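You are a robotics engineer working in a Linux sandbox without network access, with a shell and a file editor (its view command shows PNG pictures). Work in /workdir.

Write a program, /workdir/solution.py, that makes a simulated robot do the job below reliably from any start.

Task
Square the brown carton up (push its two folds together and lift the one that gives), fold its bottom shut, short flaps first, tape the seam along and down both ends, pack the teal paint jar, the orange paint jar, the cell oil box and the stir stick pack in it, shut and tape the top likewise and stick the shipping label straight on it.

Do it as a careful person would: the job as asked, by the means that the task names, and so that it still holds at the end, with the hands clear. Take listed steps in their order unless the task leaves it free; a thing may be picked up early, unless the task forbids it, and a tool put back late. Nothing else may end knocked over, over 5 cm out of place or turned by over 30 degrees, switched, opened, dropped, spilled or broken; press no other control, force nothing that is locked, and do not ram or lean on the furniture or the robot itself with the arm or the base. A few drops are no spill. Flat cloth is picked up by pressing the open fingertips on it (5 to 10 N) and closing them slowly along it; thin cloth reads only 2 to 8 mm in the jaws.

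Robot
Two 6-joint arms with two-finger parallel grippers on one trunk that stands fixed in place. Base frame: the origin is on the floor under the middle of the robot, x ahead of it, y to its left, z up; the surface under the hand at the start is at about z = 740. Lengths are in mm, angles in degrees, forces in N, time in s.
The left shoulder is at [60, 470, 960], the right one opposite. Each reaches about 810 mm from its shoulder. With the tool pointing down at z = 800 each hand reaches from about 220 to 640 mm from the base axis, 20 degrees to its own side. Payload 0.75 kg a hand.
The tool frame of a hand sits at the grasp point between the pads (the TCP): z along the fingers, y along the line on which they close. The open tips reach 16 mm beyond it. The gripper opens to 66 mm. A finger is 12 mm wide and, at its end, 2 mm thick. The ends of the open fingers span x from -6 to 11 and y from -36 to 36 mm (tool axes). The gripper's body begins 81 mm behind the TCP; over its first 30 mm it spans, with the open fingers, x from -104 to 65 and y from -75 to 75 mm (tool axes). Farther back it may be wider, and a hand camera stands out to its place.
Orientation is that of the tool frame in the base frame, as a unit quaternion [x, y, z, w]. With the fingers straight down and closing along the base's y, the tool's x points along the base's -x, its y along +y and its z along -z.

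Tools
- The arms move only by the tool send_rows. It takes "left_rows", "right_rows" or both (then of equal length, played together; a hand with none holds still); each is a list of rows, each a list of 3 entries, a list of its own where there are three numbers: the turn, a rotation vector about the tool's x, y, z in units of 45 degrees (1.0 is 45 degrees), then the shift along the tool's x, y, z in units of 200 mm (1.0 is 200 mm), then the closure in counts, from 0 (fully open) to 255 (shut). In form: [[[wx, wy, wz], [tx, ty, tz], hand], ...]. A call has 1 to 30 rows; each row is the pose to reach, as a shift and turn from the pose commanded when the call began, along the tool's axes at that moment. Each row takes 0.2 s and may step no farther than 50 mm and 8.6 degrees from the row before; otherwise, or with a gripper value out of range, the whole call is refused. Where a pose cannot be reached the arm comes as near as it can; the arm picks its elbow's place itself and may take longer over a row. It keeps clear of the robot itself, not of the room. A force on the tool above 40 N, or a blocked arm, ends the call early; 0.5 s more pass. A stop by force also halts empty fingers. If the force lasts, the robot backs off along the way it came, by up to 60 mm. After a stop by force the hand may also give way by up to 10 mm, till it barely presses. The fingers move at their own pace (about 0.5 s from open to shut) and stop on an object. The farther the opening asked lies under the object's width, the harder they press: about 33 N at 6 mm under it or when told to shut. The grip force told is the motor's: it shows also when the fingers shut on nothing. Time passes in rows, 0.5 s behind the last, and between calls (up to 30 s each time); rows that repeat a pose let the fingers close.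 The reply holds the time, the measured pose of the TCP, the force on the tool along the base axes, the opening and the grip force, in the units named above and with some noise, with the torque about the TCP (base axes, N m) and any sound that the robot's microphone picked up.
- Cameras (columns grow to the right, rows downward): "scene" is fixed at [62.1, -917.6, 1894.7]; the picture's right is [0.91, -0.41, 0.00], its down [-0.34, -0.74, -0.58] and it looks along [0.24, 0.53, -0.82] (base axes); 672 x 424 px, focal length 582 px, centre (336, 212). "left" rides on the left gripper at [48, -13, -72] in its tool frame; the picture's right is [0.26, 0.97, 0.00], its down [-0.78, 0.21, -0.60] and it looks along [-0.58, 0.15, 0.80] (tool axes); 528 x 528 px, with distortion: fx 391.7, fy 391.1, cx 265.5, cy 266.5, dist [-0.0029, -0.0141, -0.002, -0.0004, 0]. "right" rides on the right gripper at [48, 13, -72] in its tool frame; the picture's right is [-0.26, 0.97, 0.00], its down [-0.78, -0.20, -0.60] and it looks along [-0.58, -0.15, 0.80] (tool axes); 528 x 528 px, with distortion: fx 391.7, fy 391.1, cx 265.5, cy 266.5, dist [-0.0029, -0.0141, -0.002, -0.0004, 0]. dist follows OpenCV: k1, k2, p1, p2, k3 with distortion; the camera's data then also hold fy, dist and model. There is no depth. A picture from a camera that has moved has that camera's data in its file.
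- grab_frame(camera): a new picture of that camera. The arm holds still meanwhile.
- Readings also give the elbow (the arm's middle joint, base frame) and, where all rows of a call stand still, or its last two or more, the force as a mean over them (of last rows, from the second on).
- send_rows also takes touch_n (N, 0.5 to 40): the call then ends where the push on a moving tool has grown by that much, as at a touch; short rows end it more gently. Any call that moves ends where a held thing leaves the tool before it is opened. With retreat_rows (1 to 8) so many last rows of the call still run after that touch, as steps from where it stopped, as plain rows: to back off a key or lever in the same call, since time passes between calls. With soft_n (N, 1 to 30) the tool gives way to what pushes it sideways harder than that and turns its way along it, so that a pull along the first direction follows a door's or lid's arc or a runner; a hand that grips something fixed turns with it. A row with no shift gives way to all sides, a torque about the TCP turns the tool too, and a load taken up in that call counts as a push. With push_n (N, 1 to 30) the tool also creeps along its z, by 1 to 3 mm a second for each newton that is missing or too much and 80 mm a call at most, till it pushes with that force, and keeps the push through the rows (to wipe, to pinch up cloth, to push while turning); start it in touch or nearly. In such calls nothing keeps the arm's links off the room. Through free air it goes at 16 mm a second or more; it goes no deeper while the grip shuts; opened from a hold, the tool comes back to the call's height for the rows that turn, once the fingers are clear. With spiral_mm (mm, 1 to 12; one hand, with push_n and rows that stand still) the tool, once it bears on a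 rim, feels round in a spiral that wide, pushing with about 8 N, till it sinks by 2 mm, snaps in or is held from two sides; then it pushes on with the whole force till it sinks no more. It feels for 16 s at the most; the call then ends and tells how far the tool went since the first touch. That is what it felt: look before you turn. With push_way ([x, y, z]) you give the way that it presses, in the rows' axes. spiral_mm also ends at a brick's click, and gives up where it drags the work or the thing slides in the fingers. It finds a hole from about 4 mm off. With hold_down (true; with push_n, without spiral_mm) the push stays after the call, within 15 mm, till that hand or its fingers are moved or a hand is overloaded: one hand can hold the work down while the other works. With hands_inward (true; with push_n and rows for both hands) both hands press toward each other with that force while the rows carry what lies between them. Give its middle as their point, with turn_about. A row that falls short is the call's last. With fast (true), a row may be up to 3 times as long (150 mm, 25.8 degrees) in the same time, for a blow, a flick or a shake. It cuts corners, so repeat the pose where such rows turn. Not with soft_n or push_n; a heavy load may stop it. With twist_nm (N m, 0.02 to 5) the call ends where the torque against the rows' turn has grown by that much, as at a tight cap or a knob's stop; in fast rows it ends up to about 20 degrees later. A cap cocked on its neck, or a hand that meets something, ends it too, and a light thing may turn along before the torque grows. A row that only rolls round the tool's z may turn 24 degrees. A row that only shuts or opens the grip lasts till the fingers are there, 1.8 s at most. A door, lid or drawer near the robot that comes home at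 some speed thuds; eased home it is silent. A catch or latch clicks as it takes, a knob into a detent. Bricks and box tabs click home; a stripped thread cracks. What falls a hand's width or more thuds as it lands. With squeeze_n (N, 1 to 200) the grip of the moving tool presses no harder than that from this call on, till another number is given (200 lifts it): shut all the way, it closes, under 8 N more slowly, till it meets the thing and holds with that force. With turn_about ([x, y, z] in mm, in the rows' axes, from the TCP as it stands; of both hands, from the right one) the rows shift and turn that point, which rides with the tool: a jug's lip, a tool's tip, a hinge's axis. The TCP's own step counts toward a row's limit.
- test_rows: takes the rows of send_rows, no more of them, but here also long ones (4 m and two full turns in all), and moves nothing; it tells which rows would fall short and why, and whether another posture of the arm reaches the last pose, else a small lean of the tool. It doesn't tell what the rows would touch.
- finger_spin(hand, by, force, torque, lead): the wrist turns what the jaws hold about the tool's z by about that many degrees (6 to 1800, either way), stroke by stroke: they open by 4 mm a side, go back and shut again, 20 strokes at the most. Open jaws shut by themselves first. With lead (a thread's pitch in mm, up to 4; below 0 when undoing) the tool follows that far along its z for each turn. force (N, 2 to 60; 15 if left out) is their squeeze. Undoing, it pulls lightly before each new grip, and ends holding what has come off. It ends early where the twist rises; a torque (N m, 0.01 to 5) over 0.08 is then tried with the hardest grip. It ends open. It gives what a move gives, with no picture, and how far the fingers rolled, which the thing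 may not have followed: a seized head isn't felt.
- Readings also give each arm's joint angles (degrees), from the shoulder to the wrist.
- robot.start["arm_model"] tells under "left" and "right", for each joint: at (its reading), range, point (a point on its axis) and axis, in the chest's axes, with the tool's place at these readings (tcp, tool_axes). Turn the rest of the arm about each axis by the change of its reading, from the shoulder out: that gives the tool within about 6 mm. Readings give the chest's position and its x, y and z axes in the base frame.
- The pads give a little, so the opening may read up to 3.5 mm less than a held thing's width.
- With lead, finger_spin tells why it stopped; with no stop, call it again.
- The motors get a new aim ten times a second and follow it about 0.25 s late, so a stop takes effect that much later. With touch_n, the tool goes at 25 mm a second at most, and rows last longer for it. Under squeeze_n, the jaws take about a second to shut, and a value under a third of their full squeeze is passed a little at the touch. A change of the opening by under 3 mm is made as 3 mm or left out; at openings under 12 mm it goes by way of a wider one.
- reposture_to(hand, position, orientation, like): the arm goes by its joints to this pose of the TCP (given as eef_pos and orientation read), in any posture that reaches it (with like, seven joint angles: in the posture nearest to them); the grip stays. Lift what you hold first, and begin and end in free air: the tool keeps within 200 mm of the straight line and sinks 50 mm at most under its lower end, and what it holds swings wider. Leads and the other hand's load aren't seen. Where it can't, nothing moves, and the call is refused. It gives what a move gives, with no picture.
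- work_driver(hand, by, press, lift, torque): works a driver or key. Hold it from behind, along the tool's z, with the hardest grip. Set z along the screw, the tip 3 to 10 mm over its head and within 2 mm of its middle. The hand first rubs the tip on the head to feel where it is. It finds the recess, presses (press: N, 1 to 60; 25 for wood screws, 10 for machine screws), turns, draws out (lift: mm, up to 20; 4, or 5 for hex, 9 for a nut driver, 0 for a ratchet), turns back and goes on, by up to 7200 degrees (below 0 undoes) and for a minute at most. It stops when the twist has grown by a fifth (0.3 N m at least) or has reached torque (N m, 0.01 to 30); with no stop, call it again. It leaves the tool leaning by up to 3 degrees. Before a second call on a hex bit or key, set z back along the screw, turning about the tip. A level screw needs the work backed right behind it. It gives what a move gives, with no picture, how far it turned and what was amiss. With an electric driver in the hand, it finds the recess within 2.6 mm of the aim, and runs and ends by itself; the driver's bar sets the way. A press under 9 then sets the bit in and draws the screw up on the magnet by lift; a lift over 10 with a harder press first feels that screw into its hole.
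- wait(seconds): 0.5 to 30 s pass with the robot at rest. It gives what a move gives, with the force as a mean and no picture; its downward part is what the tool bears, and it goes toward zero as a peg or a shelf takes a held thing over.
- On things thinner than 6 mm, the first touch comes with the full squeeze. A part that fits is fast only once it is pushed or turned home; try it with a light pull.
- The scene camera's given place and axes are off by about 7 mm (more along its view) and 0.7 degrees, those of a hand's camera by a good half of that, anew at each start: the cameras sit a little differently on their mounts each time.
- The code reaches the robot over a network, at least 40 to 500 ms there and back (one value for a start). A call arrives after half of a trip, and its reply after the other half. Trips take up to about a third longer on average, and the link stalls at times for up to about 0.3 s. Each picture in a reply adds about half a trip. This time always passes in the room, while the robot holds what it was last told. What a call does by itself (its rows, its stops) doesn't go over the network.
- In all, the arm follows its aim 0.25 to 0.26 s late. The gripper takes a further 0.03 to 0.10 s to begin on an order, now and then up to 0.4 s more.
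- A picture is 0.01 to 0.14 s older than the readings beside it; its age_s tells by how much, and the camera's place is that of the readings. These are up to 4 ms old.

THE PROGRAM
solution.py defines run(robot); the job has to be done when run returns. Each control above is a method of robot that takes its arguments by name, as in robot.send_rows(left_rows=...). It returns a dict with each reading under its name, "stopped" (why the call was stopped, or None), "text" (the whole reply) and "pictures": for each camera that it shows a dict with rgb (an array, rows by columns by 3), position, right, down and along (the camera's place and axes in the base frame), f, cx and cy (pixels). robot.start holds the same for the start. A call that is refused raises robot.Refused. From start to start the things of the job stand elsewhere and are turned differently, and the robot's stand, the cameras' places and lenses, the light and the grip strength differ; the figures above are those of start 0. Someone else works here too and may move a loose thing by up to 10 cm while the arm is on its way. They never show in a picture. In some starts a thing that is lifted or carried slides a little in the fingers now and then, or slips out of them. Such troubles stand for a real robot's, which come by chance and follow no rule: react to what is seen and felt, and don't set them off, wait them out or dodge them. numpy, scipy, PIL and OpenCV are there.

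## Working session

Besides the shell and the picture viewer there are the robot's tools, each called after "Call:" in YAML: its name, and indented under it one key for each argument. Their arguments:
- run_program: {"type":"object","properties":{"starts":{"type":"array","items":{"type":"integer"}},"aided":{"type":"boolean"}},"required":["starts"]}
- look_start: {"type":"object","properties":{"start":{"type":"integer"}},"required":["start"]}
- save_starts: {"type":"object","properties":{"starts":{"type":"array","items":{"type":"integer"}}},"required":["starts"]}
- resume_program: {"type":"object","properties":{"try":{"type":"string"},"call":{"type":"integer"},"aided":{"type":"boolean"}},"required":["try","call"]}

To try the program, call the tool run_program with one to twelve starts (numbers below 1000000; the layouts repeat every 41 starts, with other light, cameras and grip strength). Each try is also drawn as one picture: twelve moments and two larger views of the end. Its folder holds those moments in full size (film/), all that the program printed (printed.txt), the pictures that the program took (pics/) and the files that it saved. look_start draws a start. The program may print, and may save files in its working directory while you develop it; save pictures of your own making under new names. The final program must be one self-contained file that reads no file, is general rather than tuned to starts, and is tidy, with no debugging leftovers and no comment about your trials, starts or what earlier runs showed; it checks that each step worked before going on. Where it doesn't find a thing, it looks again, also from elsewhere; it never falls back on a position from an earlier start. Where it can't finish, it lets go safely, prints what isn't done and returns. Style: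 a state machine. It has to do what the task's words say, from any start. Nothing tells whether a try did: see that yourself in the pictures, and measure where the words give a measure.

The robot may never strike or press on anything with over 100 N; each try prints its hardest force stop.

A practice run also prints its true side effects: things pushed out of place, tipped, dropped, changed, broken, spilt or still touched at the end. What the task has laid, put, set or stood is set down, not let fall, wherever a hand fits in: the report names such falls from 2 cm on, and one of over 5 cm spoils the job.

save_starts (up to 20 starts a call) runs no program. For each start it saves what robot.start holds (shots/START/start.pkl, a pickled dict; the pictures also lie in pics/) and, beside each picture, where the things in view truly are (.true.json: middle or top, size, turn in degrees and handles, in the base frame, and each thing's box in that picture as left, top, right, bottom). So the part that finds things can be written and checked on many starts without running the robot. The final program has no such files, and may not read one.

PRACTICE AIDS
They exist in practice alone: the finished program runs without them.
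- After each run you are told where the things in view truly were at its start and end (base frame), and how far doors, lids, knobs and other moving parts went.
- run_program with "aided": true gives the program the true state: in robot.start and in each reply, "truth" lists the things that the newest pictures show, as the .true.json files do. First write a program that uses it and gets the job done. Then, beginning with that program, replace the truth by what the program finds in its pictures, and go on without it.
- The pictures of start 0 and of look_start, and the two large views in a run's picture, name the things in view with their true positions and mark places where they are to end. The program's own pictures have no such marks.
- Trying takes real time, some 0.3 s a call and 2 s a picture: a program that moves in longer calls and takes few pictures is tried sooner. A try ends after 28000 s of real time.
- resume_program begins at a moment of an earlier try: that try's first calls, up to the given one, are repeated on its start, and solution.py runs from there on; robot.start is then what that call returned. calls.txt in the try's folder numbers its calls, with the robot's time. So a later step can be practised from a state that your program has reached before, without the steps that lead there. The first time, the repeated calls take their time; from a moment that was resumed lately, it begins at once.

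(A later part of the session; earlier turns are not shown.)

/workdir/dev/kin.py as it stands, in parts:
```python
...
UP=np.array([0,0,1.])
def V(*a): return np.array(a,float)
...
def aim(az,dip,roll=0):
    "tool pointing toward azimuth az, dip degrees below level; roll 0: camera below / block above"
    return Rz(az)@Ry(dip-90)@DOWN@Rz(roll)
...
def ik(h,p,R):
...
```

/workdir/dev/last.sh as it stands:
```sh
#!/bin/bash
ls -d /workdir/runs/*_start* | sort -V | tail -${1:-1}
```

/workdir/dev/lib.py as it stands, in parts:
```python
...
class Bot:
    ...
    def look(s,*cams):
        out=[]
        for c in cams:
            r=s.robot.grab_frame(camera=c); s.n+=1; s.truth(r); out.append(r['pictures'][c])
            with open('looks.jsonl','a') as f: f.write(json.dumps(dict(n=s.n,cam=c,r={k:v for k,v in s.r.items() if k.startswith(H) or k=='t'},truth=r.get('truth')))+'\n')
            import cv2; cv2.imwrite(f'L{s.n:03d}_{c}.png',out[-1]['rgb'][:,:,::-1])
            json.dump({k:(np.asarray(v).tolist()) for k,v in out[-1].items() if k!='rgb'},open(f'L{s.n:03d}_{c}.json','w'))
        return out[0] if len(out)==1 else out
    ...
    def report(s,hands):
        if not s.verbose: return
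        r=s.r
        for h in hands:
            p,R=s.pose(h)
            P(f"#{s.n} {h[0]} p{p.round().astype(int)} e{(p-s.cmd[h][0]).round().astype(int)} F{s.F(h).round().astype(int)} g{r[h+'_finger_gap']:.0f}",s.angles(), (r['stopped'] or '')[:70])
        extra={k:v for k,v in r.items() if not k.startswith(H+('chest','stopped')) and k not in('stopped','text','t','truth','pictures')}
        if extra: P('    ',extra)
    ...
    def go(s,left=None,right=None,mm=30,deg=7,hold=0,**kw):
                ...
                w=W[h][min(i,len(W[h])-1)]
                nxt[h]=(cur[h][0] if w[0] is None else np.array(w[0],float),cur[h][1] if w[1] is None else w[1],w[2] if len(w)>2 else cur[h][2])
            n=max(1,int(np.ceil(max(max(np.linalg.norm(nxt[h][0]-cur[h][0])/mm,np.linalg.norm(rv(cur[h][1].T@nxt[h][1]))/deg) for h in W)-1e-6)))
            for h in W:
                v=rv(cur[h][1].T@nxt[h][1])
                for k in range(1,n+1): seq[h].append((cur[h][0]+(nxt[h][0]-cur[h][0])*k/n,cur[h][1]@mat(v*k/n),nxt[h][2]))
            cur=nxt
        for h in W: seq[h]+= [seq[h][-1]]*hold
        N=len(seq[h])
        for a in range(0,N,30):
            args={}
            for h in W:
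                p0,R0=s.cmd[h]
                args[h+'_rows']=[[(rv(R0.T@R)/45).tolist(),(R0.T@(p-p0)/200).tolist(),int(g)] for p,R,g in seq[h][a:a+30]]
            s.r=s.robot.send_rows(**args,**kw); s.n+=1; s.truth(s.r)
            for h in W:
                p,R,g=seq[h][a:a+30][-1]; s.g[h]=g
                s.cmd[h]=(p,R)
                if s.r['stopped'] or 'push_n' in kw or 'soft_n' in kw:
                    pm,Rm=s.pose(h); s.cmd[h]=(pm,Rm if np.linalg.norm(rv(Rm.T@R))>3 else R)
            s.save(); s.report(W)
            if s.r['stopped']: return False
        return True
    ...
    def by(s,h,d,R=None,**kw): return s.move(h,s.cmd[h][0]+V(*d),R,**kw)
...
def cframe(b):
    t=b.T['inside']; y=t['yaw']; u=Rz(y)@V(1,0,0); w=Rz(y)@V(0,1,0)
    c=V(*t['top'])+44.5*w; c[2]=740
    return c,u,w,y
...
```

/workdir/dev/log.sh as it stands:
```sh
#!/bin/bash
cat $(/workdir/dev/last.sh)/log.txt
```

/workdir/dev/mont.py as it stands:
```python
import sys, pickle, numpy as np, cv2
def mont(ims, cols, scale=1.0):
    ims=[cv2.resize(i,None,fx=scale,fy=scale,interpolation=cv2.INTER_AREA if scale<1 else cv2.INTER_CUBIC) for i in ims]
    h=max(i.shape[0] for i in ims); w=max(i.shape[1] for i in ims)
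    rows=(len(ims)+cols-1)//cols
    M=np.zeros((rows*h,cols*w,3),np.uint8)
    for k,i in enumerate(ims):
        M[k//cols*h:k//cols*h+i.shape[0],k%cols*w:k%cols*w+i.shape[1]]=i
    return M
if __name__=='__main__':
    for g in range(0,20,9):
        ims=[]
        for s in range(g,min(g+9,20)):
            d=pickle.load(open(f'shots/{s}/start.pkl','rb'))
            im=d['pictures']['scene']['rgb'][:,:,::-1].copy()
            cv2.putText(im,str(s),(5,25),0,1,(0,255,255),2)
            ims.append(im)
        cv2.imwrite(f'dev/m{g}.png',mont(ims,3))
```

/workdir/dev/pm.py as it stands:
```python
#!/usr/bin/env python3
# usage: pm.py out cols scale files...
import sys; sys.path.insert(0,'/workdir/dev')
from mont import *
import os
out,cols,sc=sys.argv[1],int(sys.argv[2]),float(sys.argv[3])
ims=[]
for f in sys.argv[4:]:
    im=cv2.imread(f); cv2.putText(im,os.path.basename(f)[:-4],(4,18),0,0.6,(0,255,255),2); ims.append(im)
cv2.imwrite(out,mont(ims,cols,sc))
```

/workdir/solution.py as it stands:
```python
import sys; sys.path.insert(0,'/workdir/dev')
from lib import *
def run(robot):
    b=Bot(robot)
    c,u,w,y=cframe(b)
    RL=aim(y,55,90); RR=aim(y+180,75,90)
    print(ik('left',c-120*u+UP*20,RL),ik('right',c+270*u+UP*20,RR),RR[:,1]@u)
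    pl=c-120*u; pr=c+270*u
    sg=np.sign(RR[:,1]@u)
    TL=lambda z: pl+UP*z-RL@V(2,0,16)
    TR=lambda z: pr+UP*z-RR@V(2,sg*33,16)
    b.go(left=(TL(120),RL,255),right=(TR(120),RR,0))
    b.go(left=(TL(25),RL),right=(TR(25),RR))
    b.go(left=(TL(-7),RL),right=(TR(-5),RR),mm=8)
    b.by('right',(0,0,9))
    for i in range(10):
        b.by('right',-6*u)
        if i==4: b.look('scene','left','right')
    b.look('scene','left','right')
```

Call:
run_program:
  starts: [7]
  aided: true

```text
start 7: the program ran to its end; ended at 20 s after 20 calls; force stops 0; side effects: none; picture: runs/011_start7/film.png
truly, at the start (base frame, mm): brown carton middle [393.0, -88.0, 742.0], turned -87.0 degrees; teal paint jar middle [440.0, 258.0, 769.0], turned -91.0 degrees; brown carton inside top [349.0, -90.0, 818.0], turned -87.0 degrees; orange paint jar middle [438.0, 158.0, 769.0], turned -91.0 degrees; cell oil box middle [341.0, 275.0, 766.0], turned -91.0 degrees; stir stick pack middle [339.0, 172.0, 761.0], turned -91.0 degrees; shipping label middle [576.0, 122.0, 815.0], turned -91.0 degrees; order board middle [384.0, 209.0, 744.0], turned -91.0 degrees; brown carton left bottom flap middle [307.0, -62.0, 748.0], turned to 0.0 degrees (shut 90.0, open 0.0); brown carton front bottom flap middle [305.0, -92.0, 742.0], turned to 0.0 degrees (shut 90.0, open 0.0); brown carton left wall middle [392.0, -58.0, 748.0], turned to 2.0 degrees (shut 90.0, open 0.0); brown carton back bottom flap middle [312.0, -242.0, 751.0], turned to 0.0 degrees (shut 90.0, open 0.0); brown carton back wall middle [401.0, -238.0, 751.0], turned to 178.0 degrees (shut 90.0, open 0.0); brown carton left top flap middle [477.0, -53.0, 748.0], turned to 0.0 degrees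 (shut 90.0, open 0.0); brown carton front top flap middle [482.0, -83.0, 742.0], turned to 0.0 degrees (shut 90.0, open 0.0); brown carton right bottom flap middle [318.0, -272.0, 744.0], turned to -0.0 degrees (shut 90.0, open 0.0)
truly, at the end (base frame, mm): brown carton middle [393.0, -88.0, 742.0], turned -87.0 degrees; teal paint jar middle [440.0, 258.0, 769.0], turned -91.0 degrees; brown carton inside top [349.0, -90.0, 818.0], turned -87.0 degrees; orange paint jar middle [438.0, 158.0, 769.0], turned -91.0 degrees; stir stick pack middle [339.0, 172.0, 761.0], turned -91.0 degrees; shipping label middle [576.0, 122.0, 815.0], turned -91.0 degrees; brown carton right wall middle [403.0, -268.0, 744.0], turned to 2.0 degrees (shut 90.0, open 0.0); brown carton back wall middle [401.0, -238.0, 751.0], turned to 178.0 degrees (shut 90.0, open 0.0); brown carton right bottom flap middle [318.0, -272.0, 744.0], turned to -0.0 degrees (shut 90.0, open 0.0); brown carton right top flap middle [487.0, -263.0, 744.0], turned to -0.0 degrees (shut 90.0, open 0.0); brown carton back bottom flap middle [312.0, -242.0, 751.0], turned to 0.0 degrees (shut 90.0, open 0.0); brown carton back top flap middle [490.0, -233.0, 751.0], turned to 0.0 degrees (shut 90.0, open 0.0); brown carton left wall middle [392.0, -58.0, 748.0], turned to 2.0 degrees (shut 90.0, open 0.0); brown carton left top flap middle [477.0, -53.0, 748.0], turned to 0.0 degrees (shut 90.0, open 0.0); brown carton left bottom flap middle [307.0, -62.0, 748.0], turned to 0.0 degrees (shut 90.0, open 0.0); brown carton front top flap middle [482.0, -83.0, 742.0], turned to 0.0 degrees (shut 90.0, open 0.0)
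truly, parts that move: brown carton left bottom flap turns from 90 (shut) to 0 (open) degrees: 0 at the start, 0 to 0 on the way, 0 at the end; brown carton front bottom flap turns from 90 (shut) to 0 (open) degrees: 0 at the start, 0 to 0 on the way, 0 at the end; brown carton left wall turns from 90 (shut) to 0 (open) degrees: 2 at the start, 2 to 2 on the way, 2 at the end; brown carton back bottom flap turns from 90 (shut) to 0 (open) degrees: 0 at the start, 0 to 0 on the way, 0 at the end; brown carton back wall turns from 90 (shut) to 0 (open) degrees: 178 at the start, 178 to 178 on the way, 178 at the end; brown carton left top flap turns from 90 (shut) to 0 (open) degrees: 0 at the start, 0 to 0 on the way, 0 at the end; brown carton front top flap turns from 90 (shut) to 0 (open) degrees: 0 at the start, 0 to 0 on the way, 0 at the end; brown carton right bottom flap turns from 90 (shut) to 0 (open) degrees: -0 at the start, -0 to -0 on the way, -0 at the end
[array([  45.2,   42.7,   93.4, -124.3,  -27.6,    1.3])] [array([  9.9,  26.5, 119.4,  26.5,  35.1, -15.1]), array([   9.9,   26.5,  119.4, -153.5,  -35.1,  164.9])] -0.9659258262890682
```

```bash
cd /workdir; dev/log.sh | cut -c1-200; P=$(dev/last.sh); dev/pm.py dev/a.png 3 0.8 $P/L*.png
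```

```text
#1 l p[383  42 873] e[-2  1  0] F[-7  7  2] g0 W2 B:0,0,-,0 T:0,0,-,0 in[349,-90,818,-87] 
#1 r p[ 410 -328  888] e[2 2 4] F[2 0 3] g66 W2 B:0,0,-,0 T:0,0,-,0 in[349,-90,818,-87] 
#2 l p[384  43 782] e[-1  1  4] F[-6  5  3] g0 W2 B:0,0,-,0 T:0,0,-,0 in[349,-90,818,-87] 
#2 r p[ 412 -327  794] e[4 3 5] F[1 1 4] g66 W2 B:0,0,-,0 T:0,0,-,0 in[349,-90,818,-87] 
#3 l p[384  42 781] e[-1  1 35] F[-6  5  3] g0 W2 B:0,0,-,0 T:0,0,-,0 in[349,-90,818,-87] 
#3 r p[ 413 -326  787] e[ 5  3 28] F[2 1 3] g66 W2 B:0,0,-,0 T:0,0,-,0 in[349,-90,818,-87] 
#4 r p[ 409 -327  787] e[ 1  2 19] F[ 7  2 -5] g66 W2 B:0,0,-,0 T:0,0,-,0 in[349,-90,818,-87] 
#5 r p[ 407 -322  787] e[-1  1 19] F[ 4  1 -4] g66 W2 B:0,0,-,0 T:0,0,-,0 in[349,-90,818,-87] 
#6 r p[ 405 -317  786] e[-3  1 19] F[ 2  1 -4] g66 W2 B:0,0,-,0 T:0,0,-,0 in[349,-90,818,-87] 
#7 r p[ 403 -311  787] e[-4  0 19] F[-2 -1 -2] g66 W2 B:0,0,-,0 T:0,0,-,0 in[349,-90,818,-87] 
#8 r p[ 401 -305  787] e[-6  1 19] F[-3 -1 -2] g66 W2 B:0,0,-,0 T:0,0,-,0 in[349,-90,818,-87] 
#9 r p[ 402 -299  788] e[-5  0 20] F[-4 -2  0] g66 W2 B:0,0,-,0 T:0,0,-,0 in[349,-90,818,-87] 
#13 r p[ 402 -293  790] e[-4  1 22] F[-5 -2  0] g66 W2 B:0,0,-,0 T:0,0,0,0 in[349,-90,818,-87] 
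#14 r p[ 402 -287  791] e[-4  1 23] F[-6 -2  1] g66 W2 B:0,0,-,0 T:0,0,0,0 in[349,-90,818,-87] 
#15 r p[ 402 -280  793] e[-3  1 25] F[-6 -3  2] g66 W2 B:0,0,-,0 T:0,0,0,0 in[349,-90,818,-87] 
#16 r p[ 402 -275  792] e[-3  0 25] F[-6 -3  2] g66 W2 B:0,0,-,0 T:0,0,0,0 in[349,-90,818,-87] 
#17 r p[ 402 -268  793] e[-3  1 25] F[-5 -2  2] g66 W2 B:0,0,-,0 T:0,0,0,0 in[349,-90,818,-87] 
```

View /workdir/dev/a.png

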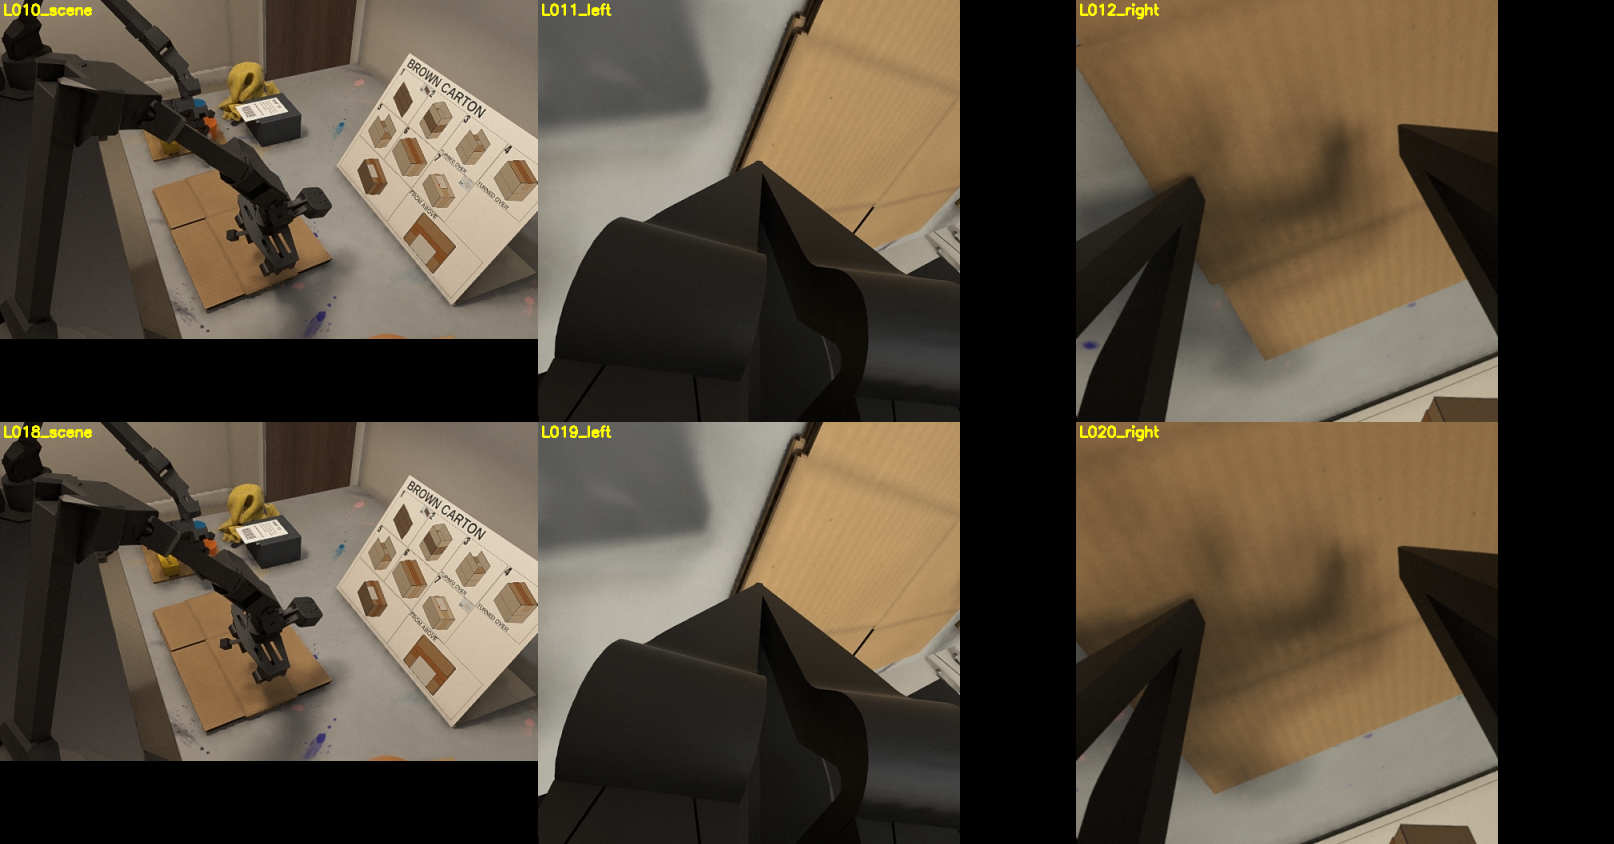

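```bash
cd /workdir; python3 - <<'E'
import json
for l in list(open('runs/011_start7/moves.jsonl'))[:4]:
    d=json.loads(l); print({k:v for k,v in d['r'].items() if k!='truth' and ('joint' in k or not k.startswith(('left_','right_')))})
E
sed -i "s/extra={k:v for k,v in r.items() if not k.startswith(H+('chest','stopped'))/extra={k:v for k,v in r.items() if not k.startswith(('left_','right_','left joints','right joints','chest','stop'))/" dev/lib.py
```

```text
{'stopped': None, 't': 5.8, 'left_joint angles': [44.7, 27.8, 0.0, 94.5, 39.0, 37.3, -159.7], 'right_joint angles': [14.1, 10.3, 0.0, 113.0, 18.9, 54.9, 0.1], "left joints allow a turn about the tool's z of": [10.0, -330.0], "right joints allow a turn about the tool's z of": [170.0, -170.0]}
{'stopped': None, 't': 7.3, 'left_joint angles': [44.7, 38.7, 0.0, 95.6, 51.2, 29.3, -174.8], 'right_joint angles': [14.1, 22.5, 0.0, 117.0, 24.8, 39.7, -8.2], "left joints allow a turn about the tool's z of": [0.0, -350.0], "right joints allow a turn about the tool's z of": [180.0, -160.0]}
{'stopped': None, 't': 8.2, 'left_joint angles': [44.7, 38.9, 0.0, 95.5, 51.3, 29.3, -174.8], 'left hand out of reach, approached as far as the arm can': 'row 1 (row 1: joint 6 at its end (1 is at the shoulder); short by 9.0 mm and 0.0 degrees)', 'right_joint angles': [14.1, 23.6, 0.0, 117.1, 25.5, 38.6, -8.9], "left joints allow a turn about the tool's z of": [0.0, -350.0], "right joints allow a turn about the tool's z of": [180.0, -160.0]}
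{'stopped': None, 't': 9.1, 'left_joint angles': [44.7, 38.9, 0.0, 95.5, 51.4, 29.3, -174.8], 'right_joint angles': [14.1, 23.6, 0.0, 117.2, 25.1, 39.3, -8.3], "right joints allow a turn about the tool's z of": [180.0, -160.0]}
```

```bash
cd /workdir; python3 - <<'E'
s=open('dev/lib.py').read()
s=s.replace("        N=len(seq[h])\n","""        N=len(seq[h])
        for h in W:
            q=s.q(h)
            for k,(p,R,g) in enumerate(seq[h]):
                sol=ik(h,p,R)
                qn=min(sol,key=lambda x:np.abs(x-q).sum()) if sol else None
                if qn is None or (np.abs(qn-q).max()>60 and abs(q[4])>6): raise RuntimeError(f'{h} row {k}/{N} unreachable from {q} p={p} sol={sol}')
                q=qn
""")
open('dev/lib.py','w').write(s)
E
sed -i 's/RL=aim(y,55,90)/RL=aim(y,55,-90)/; /print(ik/d' solution.py
```

```text
(no output)
```

Call:
run_program:
  starts: [7]
  aided: true

```text
start 7: the program ran to its end; ended at 17 s after 20 calls; force stops 0; side effects: kit box is still touched; kit box right is still touched; kit orange is still touched; picture: runs/012_start7/film.png
truly, at the start (base frame, mm): brown carton middle [393.0, -88.0, 742.0], turned -87.0 degrees; teal paint jar middle [440.0, 258.0, 769.0], turned -91.0 degrees; brown carton inside top [349.0, -90.0, 818.0], turned -87.0 degrees; orange paint jar middle [438.0, 158.0, 769.0], turned -91.0 degrees; cell oil box middle [341.0, 275.0, 766.0], turned -91.0 degrees; stir stick pack middle [339.0, 172.0, 761.0], turned -91.0 degrees; shipping label middle [576.0, 122.0, 815.0], turned -91.0 degrees; order board middle [384.0, 209.0, 744.0], turned -91.0 degrees; brown carton left bottom flap middle [307.0, -62.0, 748.0], turned to 0.0 degrees (shut 90.0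, open 0.0); brown carton front bottom flap middle [305.0, -92.0, 742.0], turned to 0.0 degrees (shut 90.0, open 0.0); brown carton left wall middle [392.0, -58.0, 748.0], turned to 2.0 degrees (shut 90.0, open 0.0); brown carton back bottom flap middle [312.0, -242.0, 751.0], turned to 0.0 degrees (shut 90.0, open 0.0); brown carton back wall middle [401.0, -238.0, 751.0], turned to 178.0 degrees (shut 90.0, open 0.0); brown carton left top flap middle [477.0, -53.0, 748.0], turned to 0.0 degrees (shut 90.0, open 0.0); brown carton front top flap middle [482.0, -83.0, 742.0], turned to 0.0 degrees (shut 90.0, open 0.0); brown carton right bottom flap middle [318.0, -272.0, 744.0], turned to -0.0 degrees (shut 90.0, open 0.0)
truly, at the end (base frame, mm): brown carton middle [400.0, -59.0, 742.0], turned -88.0 degrees; brown carton inside top [355.0, -61.0, 818.0], turned -88.0 degrees; orange paint jar middle [443.0, 160.0, 769.0], turned -93.0 degrees; stir stick pack middle [339.0, 172.0, 761.0], turned -91.0 degrees; shipping label middle [576.0, 122.0, 815.0], turned -91.0 degrees; brown carton right wall middle [407.0, -239.0, 744.0], turned to 2.0 degrees (shut 90.0, open 0.0); brown carton back wall middle [406.0, -209.0, 751.0], turned to 178.0 degrees (shut 90.0, open 0.0); brown carton left wall middle [399.0, -29.0, 748.0], turned to 2.0 degrees (shut 90.0, open 0.0); brown carton right top flap middle [492.0, -236.0, 744.0], turned to -0.0 degrees (shut 90.0, open 0.0); brown carton right bottom flap middle [322.0, -243.0, 744.0], turned to -0.0 degrees (shut 90.0, open 0.0); brown carton left top flap middle [483.0, -26.0, 748.0], turned to 0.0 degrees (shut 90.0, open 0.0); brown carton back top flap middle [495.0, -205.0, 751.0], turned to 0.0 degrees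 (shut 90.0, open 0.0); brown carton back bottom flap middle [317.0, -213.0, 751.0], turned to 0.0 degrees (shut 90.0, open 0.0); brown carton left bottom flap middle [314.0, -33.0, 748.0], turned to 0.0 degrees (shut 90.0, open 0.0); order board middle [384.0, 209.0, 744.0], turned -91.0 degrees; brown carton front bottom flap middle [311.0, -63.0, 742.0], turned to 0.0 degrees (shut 90.0, open 0.0)
truly, parts that move: brown carton left bottom flap turns from 90 (shut) to 0 (open) degrees: 0 at the start, 0 to 0 on the way, 0 at the end; brown carton front bottom flap turns from 90 (shut) to 0 (open) degrees: 0 at the start, 0 to 0 on the way, 0 at the end; brown carton left wall turns from 90 (shut) to 0 (open) degrees: 2 at the start, 2 to 2 on the way, 2 at the end; brown carton back bottom flap turns from 90 (shut) to 0 (open) degrees: 0 at the start, 0 to 0 on the way, 0 at the end; brown carton back wall turns from 90 (shut) to 0 (open) degrees: 178 at the start, 178 to 178 on the way, 178 at the end; brown carton left top flap turns from 90 (shut) to 0 (open) degrees: 0 at the start, 0 to 0 on the way, 0 at the end; brown carton front top flap turns from 90 (shut) to 0 (open) degrees: 0 at the start, 0 to 0 on the way, 0 at the end; brown carton right bottom flap turns from 90 (shut) to 0 (open) degrees: -0 at the start, -0 to -0 on the way, -0 at the end
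```

```bash
cd /workdir; dev/log.sh | cut -c1-200; P=$(dev/last.sh); dev/pm.py dev/a.png 3 0.8 $P/L*.png
```

```text
#1 l p[392  43 880] e[3 1 7] F[0 1 3] g0 W2 B:0,0,-,0 T:0,0,-,0 in[349,-90,818,-87] 
#1 r p[ 409 -326  888] e[1 3 4] F[2 0 3] g66 W2 B:0,0,-,0 T:0,0,-,0 in[349,-90,818,-87] 
#2 l p[392  42 786] e[3 0 8] F[-1  0  3] g0 W2 B:0,0,-,0 T:0,0,-,0 in[349,-90,818,-87] 
#2 r p[ 411 -325  794] e[3 4 5] F[1 1 3] g66 W2 B:0,0,-,0 T:0,0,-,0 in[349,-90,818,-87] 
#3 l p[390  44 750] e[1 2 4] F[-3  3  3] g0 W2 B:0,0,-,0 T:0,0,-,0 in[349,-90,818,-87] 
#3 r p[ 412 -325  766] e[4 4 7] F[-1 -1 12] g66 W2 B:0,0,-,0 T:0,0,-,0 in[349,-90,818,-87] 
#4 r p[ 410 -326  766] e[ 2  3 -2] F[ 7  2 -4] g66 W2 B:0,0,-,0 T:0,0,-,0 in[349,-90,818,-87] 
#5 r p[ 408 -322  766] e[ 0  2 -2] F[ 3  1 -4] g66 W2 B:0,0,-,0 T:0,0,-,0 in[349,-90,818,-87] 
#6 r p[ 405 -316  766] e[-2  2 -2] F[ 0  0 -4] g66 W2 B:0,0,-,0 T:0,0,-,0 in[349,-90,818,-87] 
#7 r p[ 404 -312  766] e[-3  0 -2] F[-3 -2 -1] g66 W2 B:0,0,-,0 T:0,0,-,0 in[349,-88,818,-87] 
#8 r p[ 402 -305  767] e[-4  1 -1] F[-4 -2  0] g66 W2 B:0,0,-,0 T:0,0,-,0 in[348,-80,819,-87] 
#9 r p[ 402 -299  768] e[-4  1  0] F[-6 -3  1] g66 W2 B:0,0,-,0 T:0,0,-,0 in[348,-74,818,-87] 
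#13 r p[ 404 -296  768] e[-2 -2  0] F[-5 -4  1] g66 W2 B:0,0,0,0 T:0,0,-,0 in[348,-71,819,-87] 
#14 r p[ 405 -294  768] e[-1 -6  1] F[-6 -6  3] g66 W2 B:0,0,0,0 T:0,0,-,0 in[348,-69,819,-87] 
#15 r p[ 406 -291  769] e[  1 -10   1] F[-6 -8  3] g66 W2 B:0,0,0,0 T:0,0,-,0 in[349,-67,819,-87] 
#16 r p[ 408 -289  769] e[  2 -14   1] F[ -6 -10   3] g66 W2 B:0,0,0,0 T:0,0,-,0 in[351,-64,819,-87] 
#17 r p[ 409 -286  768] e[  4 -17   0] F[ -7 -11   2] g66 W2 B:0,0,0,0 T:0,0,-,0 in[355,-61,818,-88] 
```

View /workdir/dev/a.png

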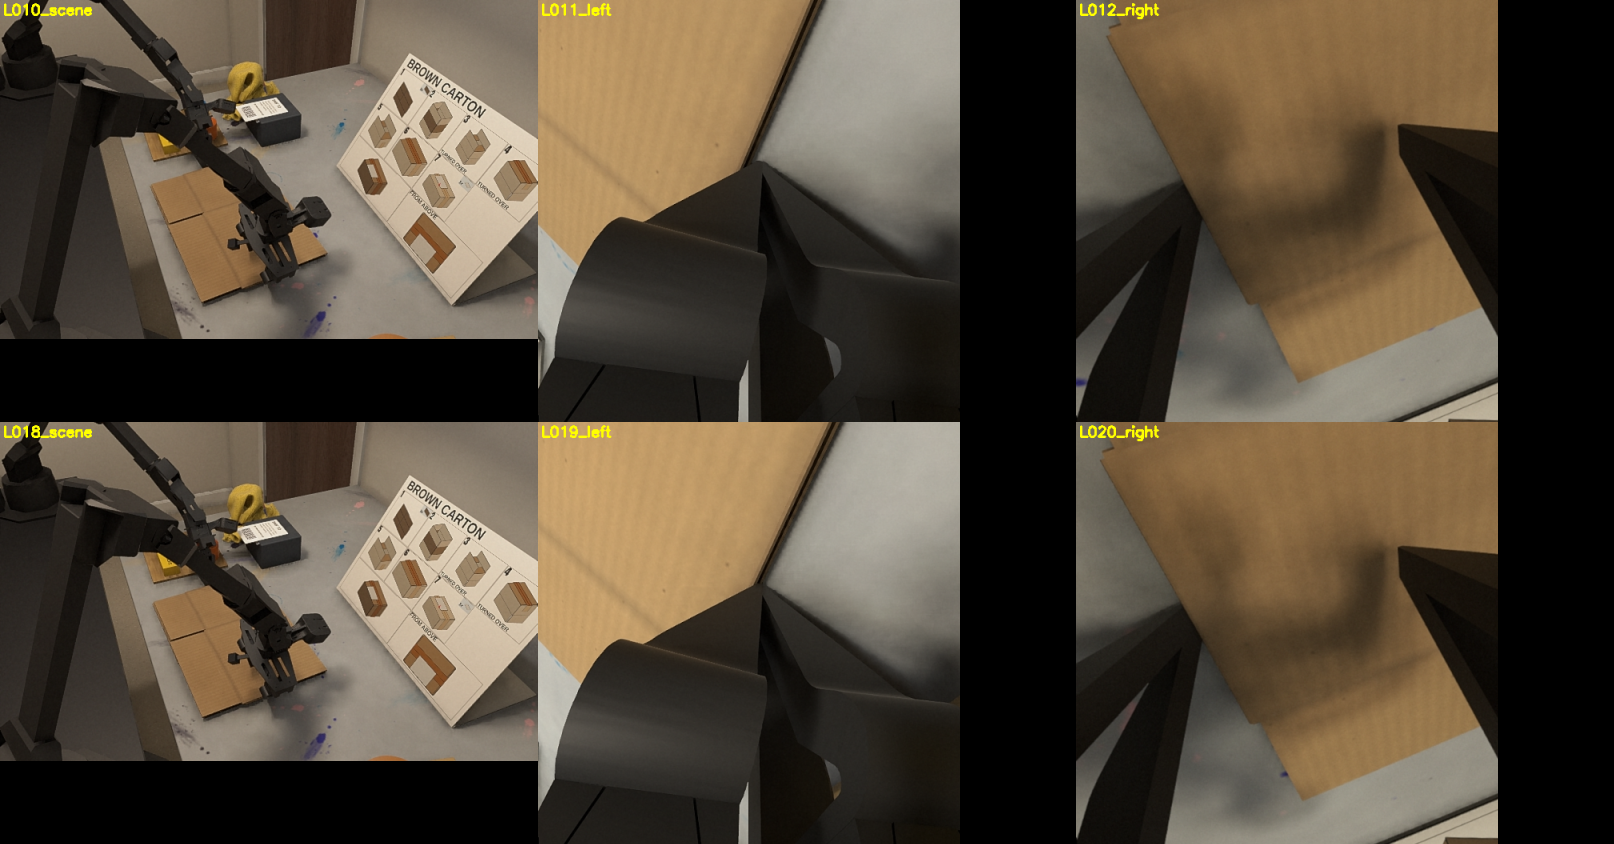

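```bash
cd /workdir; cat > solution.py <<'E'
import sys; sys.path.insert(0,'/workdir/dev')
from lib import *
def run(robot):
    b=Bot(robot)
    c,u,w,y=cframe(b)
    RL=aim(y+15,62,-90); RR=aim(y+180,45)
    pl=c-115*u; pr=c+275*u
    TL=lambda z: pl+UP*z-RL@V(2,0,16)
    TR=lambda z: pr+UP*z-RR@V(11,0,16)
    b.go(left=(TL(120),RL,255),right=(TR(120),RR,128))
    b.go(left=(TL(25),RL),right=(TR(25),RR))
    b.go(left=(TL(-9),RL),right=(TR(-5),RR),mm=8)
    b.by('right',(0,0,9))
    b.by('right',-15*u)
    for i in range(11):
        b.go(left=(b.cmd['left'][0]+7*u,None),right=(b.cmd['right'][0]-3*u,None))
        if i==2: b.look('scene','left','right')
    b.look('scene','left','right')
E
```

```text
(no output)
```

Call:
run_program:
  starts: [7]
  aided: true

```text
start 7: the program ran to its end; ended at 21 s after 22 calls; force stops 1, the hardest at 40 N; side effects: kit box is still touched; kit box right is still touched; kit box back is still touched; kit box left is still touched; picture: runs/013_start7/film.png
truly, at the start (base frame, mm): brown carton middle [393.0, -88.0, 742.0], turned -87.0 degrees; teal paint jar middle [440.0, 258.0, 769.0], turned -91.0 degrees; brown carton inside top [349.0, -90.0, 818.0], turned -87.0 degrees; orange paint jar middle [438.0, 158.0, 769.0], turned -91.0 degrees; cell oil box middle [341.0, 275.0, 766.0], turned -91.0 degrees; stir stick pack middle [339.0, 172.0, 761.0], turned -91.0 degrees; shipping label middle [576.0, 122.0, 815.0], turned -91.0 degrees; order board middle [384.0, 209.0, 744.0], turned -91.0 degrees; brown carton left bottom flap middle [307.0, -62.0, 748.0], turned to 0.0 degrees (shut 90.0, open 0.0); brown carton front bottom flap middle [305.0, -92.0, 742.0], turned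 to 0.0 degrees (shut 90.0, open 0.0); brown carton left wall middle [392.0, -58.0, 748.0], turned to 2.0 degrees (shut 90.0, open 0.0); brown carton back bottom flap middle [312.0, -242.0, 751.0], turned to 0.0 degrees (shut 90.0, open 0.0); brown carton back wall middle [401.0, -238.0, 751.0], turned to 178.0 degrees (shut 90.0, open 0.0); brown carton left top flap middle [477.0, -53.0, 748.0], turned to 0.0 degrees (shut 90.0, open 0.0); brown carton front top flap middle [482.0, -83.0, 742.0], turned to 0.0 degrees (shut 90.0, open 0.0); brown carton right bottom flap middle [318.0, -272.0, 744.0], turned to -0.0 degrees (shut 90.0, open 0.0)
truly, at the end (base frame, mm): brown carton middle [431.0, -100.0, 742.0], turned -94.0 degrees; teal paint jar middle [440.0, 258.0, 769.0], turned -91.0 degrees; brown carton inside top [386.0, -97.0, 818.0], turned -94.0 degrees; orange paint jar middle [438.0, 158.0, 769.0], turned -91.0 degrees; shipping label middle [576.0, 122.0, 815.0], turned -91.0 degrees; brown carton left wall middle [433.0, -70.0, 748.0], turned to 2.0 degrees (shut 90.0, open 0.0); brown carton right wall middle [418.0, -280.0, 744.0], turned to 2.0 degrees (shut 90.0, open 0.0); brown carton left top flap middle [518.0, -76.0, 748.0], turned to 0.0 degrees (shut 90.0, open 0.0); brown carton right top flap middle [503.0, -286.0, 744.0], turned to -0.0 degrees (shut 90.0, open 0.0); brown carton back wall middle [420.0, -250.0, 751.0], turned to 178.0 degrees (shut 90.0, open 0.0); brown carton right bottom flap middle [334.0, -274.0, 744.0], turned to -0.0 degrees (shut 90.0, open 0.0); brown carton left bottom flap middle [348.0, -64.0, 748.0], turned to 0.0 degrees (shut 90.0, open 0.0); brown carton front top flap middle [519.0, -106.0, 742.0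], turned to 0.0 degrees (shut 90.0, open 0.0); brown carton back top flap middle [509.0, -256.0, 751.0], turned to 0.0 degrees (shut 90.0, open 0.0); brown carton back bottom flap middle [332.0, -243.0, 751.0], turned to 0.0 degrees (shut 90.0, open 0.0); brown carton front bottom flap middle [342.0, -94.0, 742.0], turned to 0.0 degrees (shut 90.0, open 0.0)
truly, parts that move: brown carton left bottom flap turns from 90 (shut) to 0 (open) degrees: 0 at the start, 0 to 0 on the way, 0 at the end; brown carton front bottom flap turns from 90 (shut) to 0 (open) degrees: 0 at the start, 0 to 0 on the way, 0 at the end; brown carton left wall turns from 90 (shut) to 0 (open) degrees: 2 at the start, 2 to 2 on the way, 2 at the end; brown carton back bottom flap turns from 90 (shut) to 0 (open) degrees: 0 at the start, 0 to 0 on the way, 0 at the end; brown carton back wall turns from 90 (shut) to 0 (open) degrees: 178 at the start, 178 to 178 on the way, 178 at the end; brown carton left top flap turns from 90 (shut) to 0 (open) degrees: 0 at the start, 0 to 0 on the way, 0 at the end; brown carton front top flap turns from 90 (shut) to 0 (open) degrees: 0 at the start, 0 to 0 on the way, 0 at the end; brown carton right bottom flap turns from 90 (shut) to 0 (open) degrees: -0 at the start, -0 to -0 on the way, -0 at the end
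```

```bash
cd /workdir; dev/log.sh | cut -c1-130; P=$(dev/last.sh); dev/pm.py dev/a.png 3 0.8 $P/L*.png
```

```text
#1 l p[389  39 878] e[2 4 3] F[-4  6  2] g0 W2 B:0,0,-,0 T:0,0,-,0 in[349,-90,818,-87] 
#1 r p[ 406 -361  879] e[-3  5  0] F[-6  1  1] g33 W2 B:0,0,-,0 T:0,0,-,0 in[349,-90,818,-87] 
#2 l p[391  35 787] e[4 0 8] F[ 1 -2  3] g0 W2 B:0,0,-,0 T:0,0,0,- in[349,-90,818,-87] 
#2 r p[ 407 -361  787] e[-1  5  3] F[-6  0  4] g33 W2 B:0,0,-,0 T:0,0,0,- in[349,-90,818,-87] 
#3 l p[390  36 753] e[3 1 8] F[-5  7 10] g0 W2 B:0,0,-,0 T:0,0,0,- in[349,-90,818,-87] 
#3 r p[ 407 -361  763] e[-1  4  9] F[-12  -3  21] g34 W2 B:0,0,-,0 T:0,0,0,- in[349,-90,818,-87] 
#4 r p[ 407 -361  763] e[-1  4  0] F[-1  0  3] g34 W2 B:0,0,-,0 T:0,0,0,- in[349,-90,818,-87] 
#5 r p[ 411 -354  763] e[ 3 -3  0] F[ 5 -1 -2] g33 W2 B:0,0,-,0 T:0,0,-,0 in[349,-90,818,-87] 
#6 l p[392  33 753] e[5 5 8] F[-11  16  15] g0 W2 B:0,0,-,0 T:0,0,0,- in[348,-85,818,-87] 
#6 r p[ 409 -346  763] e[2 1 0] F[ 5 -2 -2] g33 W2 B:0,0,-,0 T:0,0,0,- in[348,-85,818,-87] 
#7 l p[396  28 754] e[9 7 9] F[-4  9 10] g0 W2 B:0,0,-,- T:0,0,0,0 in[349,-84,819,-87] 
#7 r p[ 410 -346  763] e[ 4 -1  0] F[ 6 -4 -1] g33 W2 B:0,0,-,- T:0,0,0,0 in[349,-84,819,-87] 
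#8 l p[402  23 754] e[14  9  9] F[-8 16 13] g0 W2 B:0,0,-,- T:0,0,0,0 in[352,-87,818,-89] 
#8 r p[ 412 -350  763] e[ 5 -8  0] F[ 5 -8 -1] g33 W2 B:0,0,-,- T:0,0,0,0 in[352,-87,818,-89] 
#12 l p[407  20 754] e[18 13  9] F[-8 19 15] g0 W2 B:0,0,-,0 T:0,0,0,0 in[355,-89,819,-89] 
#12 r p[ 414 -352  763] e[  8 -14   0] F[  5 -11   1] g33 W2 B:0,0,-,0 T:0,0,0,0 in[355,-89,819,-89] 
#13 l p[412  18 754] e[23 18  9] F[-8 21 14] g0 W2 B:0,0,-,0 T:0,0,0,0 in[359,-90,819,-90] 
#13 r p[ 416 -354  763] e[ 10 -18   0] F[  6 -14   2] g33 W2 B:0,0,-,0 T:0,0,0,0 in[359,-90,819,-90] 
#14 l p[418  16 754] e[29 23  9] F[-10  24  17] g0 W2 B:0,0,-,0 T:0,0,0,0 in[364,-91,819,-91] 
#14 r p[ 418 -356  763] e[ 12 -23   0] F[  6 -16   0] g33 W2 B:0,0,-,0 T:0,0,0,0 in[364,-91,819,-91] 
#15 l p[426  14 754] e[36 28  9] F[-10  28  18] g0 W2 B:0,0,-,0 T:0,0,0,0 in[370,-93,818,-91] 
#15 r p[ 419 -358  763] e[ 13 -28   0] F[  4 -19   2] g33 W2 B:0,0,-,0 T:0,0,0,0 in[370,-93,818,-91] 
#16 l p[431  13 754] e[0 0 0] F[0 1 1] g0 W2 B:0,0,-,0 T:0,0,0,0 in[375,-94,819,-92] stopped in row 1 (left hand): the force on th
#16 r p[ 420 -359  763] e[0 0 0] F[-1 -1  1] g33 W2 B:0,0,-,0 T:0,0,0,0 in[375,-94,819,-92] stopped in row 1 (left hand): the forc
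#17 l p[435  12 756] e[3 6 2] F[-8 11  3] g0 W2 B:0,0,-,0 T:0,0,0,0 in[377,-94,819,-93] 
#17 r p[ 421 -360  763] e[ 1 -4  0] F[-2 -3  2] g33 W2 B:0,0,-,0 T:0,0,0,0 in[377,-94,819,-93] 
#18 l p[439  10 755] e[ 7 11  1] F[-10  14   4] g0 W2 B:0,0,-,0 T:0,0,0,0 in[381,-95,819,-93] 
#18 r p[ 422 -361  763] e[ 2 -8  0] F[ 0 -5  4] g33 W2 B:0,0,-,0 T:0,0,0,0 in[381,-95,819,-93] 
#19 l p[446   7 755] e[14 16  0] F[-10  17   5] g0 W2 B:0,0,-,0 T:0,0,0,0 in[386,-97,818,-94] 
#19 r p[ 424 -363  763] e[  4 -13   0] F[ 3 -7  4] g33 W2 B:0,0,-,0 T:0,0,0,0 in[386,-97,818,-94] 
```

View /workdir/dev/a.png

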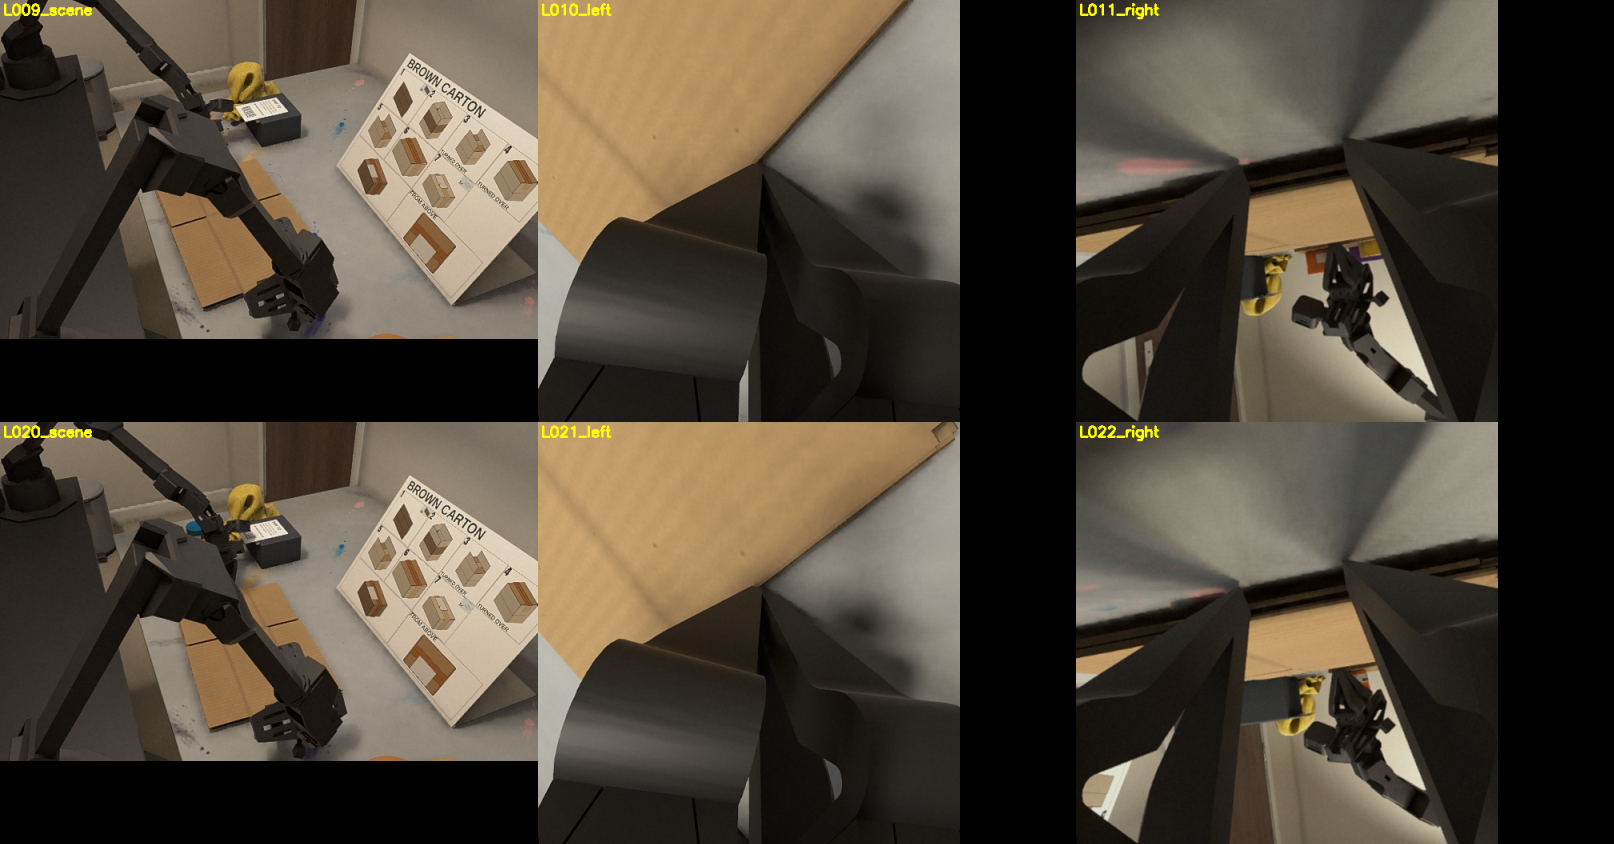

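```bash
cd /workdir; cat > dev/cam.py <<'E'
import json,numpy as np,cv2
np.set_printoptions(precision=1,suppress=True,linewidth=200)
def load(f):
    c=json.load(open(f.replace('.png','.json'))); c={k:(np.array(v) if isinstance(v,list) else v) for k,v in c.items()}
    c['bgr']=cv2.imread(f); return c
def KD(c): return np.array([[c['f'],0,c['cx']],[0,c.get('fy',c['f']),c['cy']],[0,0,1.]]),np.array(c.get('dist',np.zeros(5)),float)
def ray(c,uv):
    K,D=KD(c); n=cv2.undistortPoints(np.array(uv,float).reshape(-1,1,2),K,D).reshape(-1,2)
    return n[:,:1]*c['right']+n[:,1:]*c['down']+c['along']
def onz(c,uv,z):
    d=ray(c,uv); return c['position']+d*((z-c['position'][2])/d[:,2:])
def proj(c,P):
    K,D=KD(c); X=(np.reshape(P,(-1,3))-c['position'])@np.c_[c['right'],c['down'],c['along']]
    return cv2.projectPoints(X,np.zeros(3),np.zeros(3),K,D)[0].reshape(-1,2)
def zoom(f,x0,y0,x1,y1,s,gamma=1):
    im=cv2.imread(f)[y0:y1,x0:x1]; im=(255*(im/255.)**gamma).astype(np.uint8)
    return cv2.resize(im,None,fx=s,fy=s,interpolation=cv2.INTER_CUBIC)
E
python3 - <<'E'
import sys; sys.path.insert(0,'dev')
from cam import *; from mont import mont
c=load('shots/1/pics/000_scene.png'); print('platform',onz(c,[(423,205),(478,420)],833),'table',onz(c,[(390,200),(440,420),(357,20)],740))
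cv2.imwrite('dev/a.png',mont([zoom('runs/009_start7/L005_left.png',0,80,200,200,4,.6),zoom('runs/009_start7/L005_left.png',328,230,528,350,4,.6),zoom('runs/013_start7/L022_right.png',328,110,528,230,4,.5),zoom('runs/013_start7/L022_right.png',0,190,200,310,4,.5)],2))
E
```

```text
platform [[187.9 -94.7 833. ]
 [196.2 266.8 833. ]] table [[ 219.9 -196.5  740. ]
 [ 221.4  230.4  740. ]
 [ 195.  -894.6  740. ]]
```

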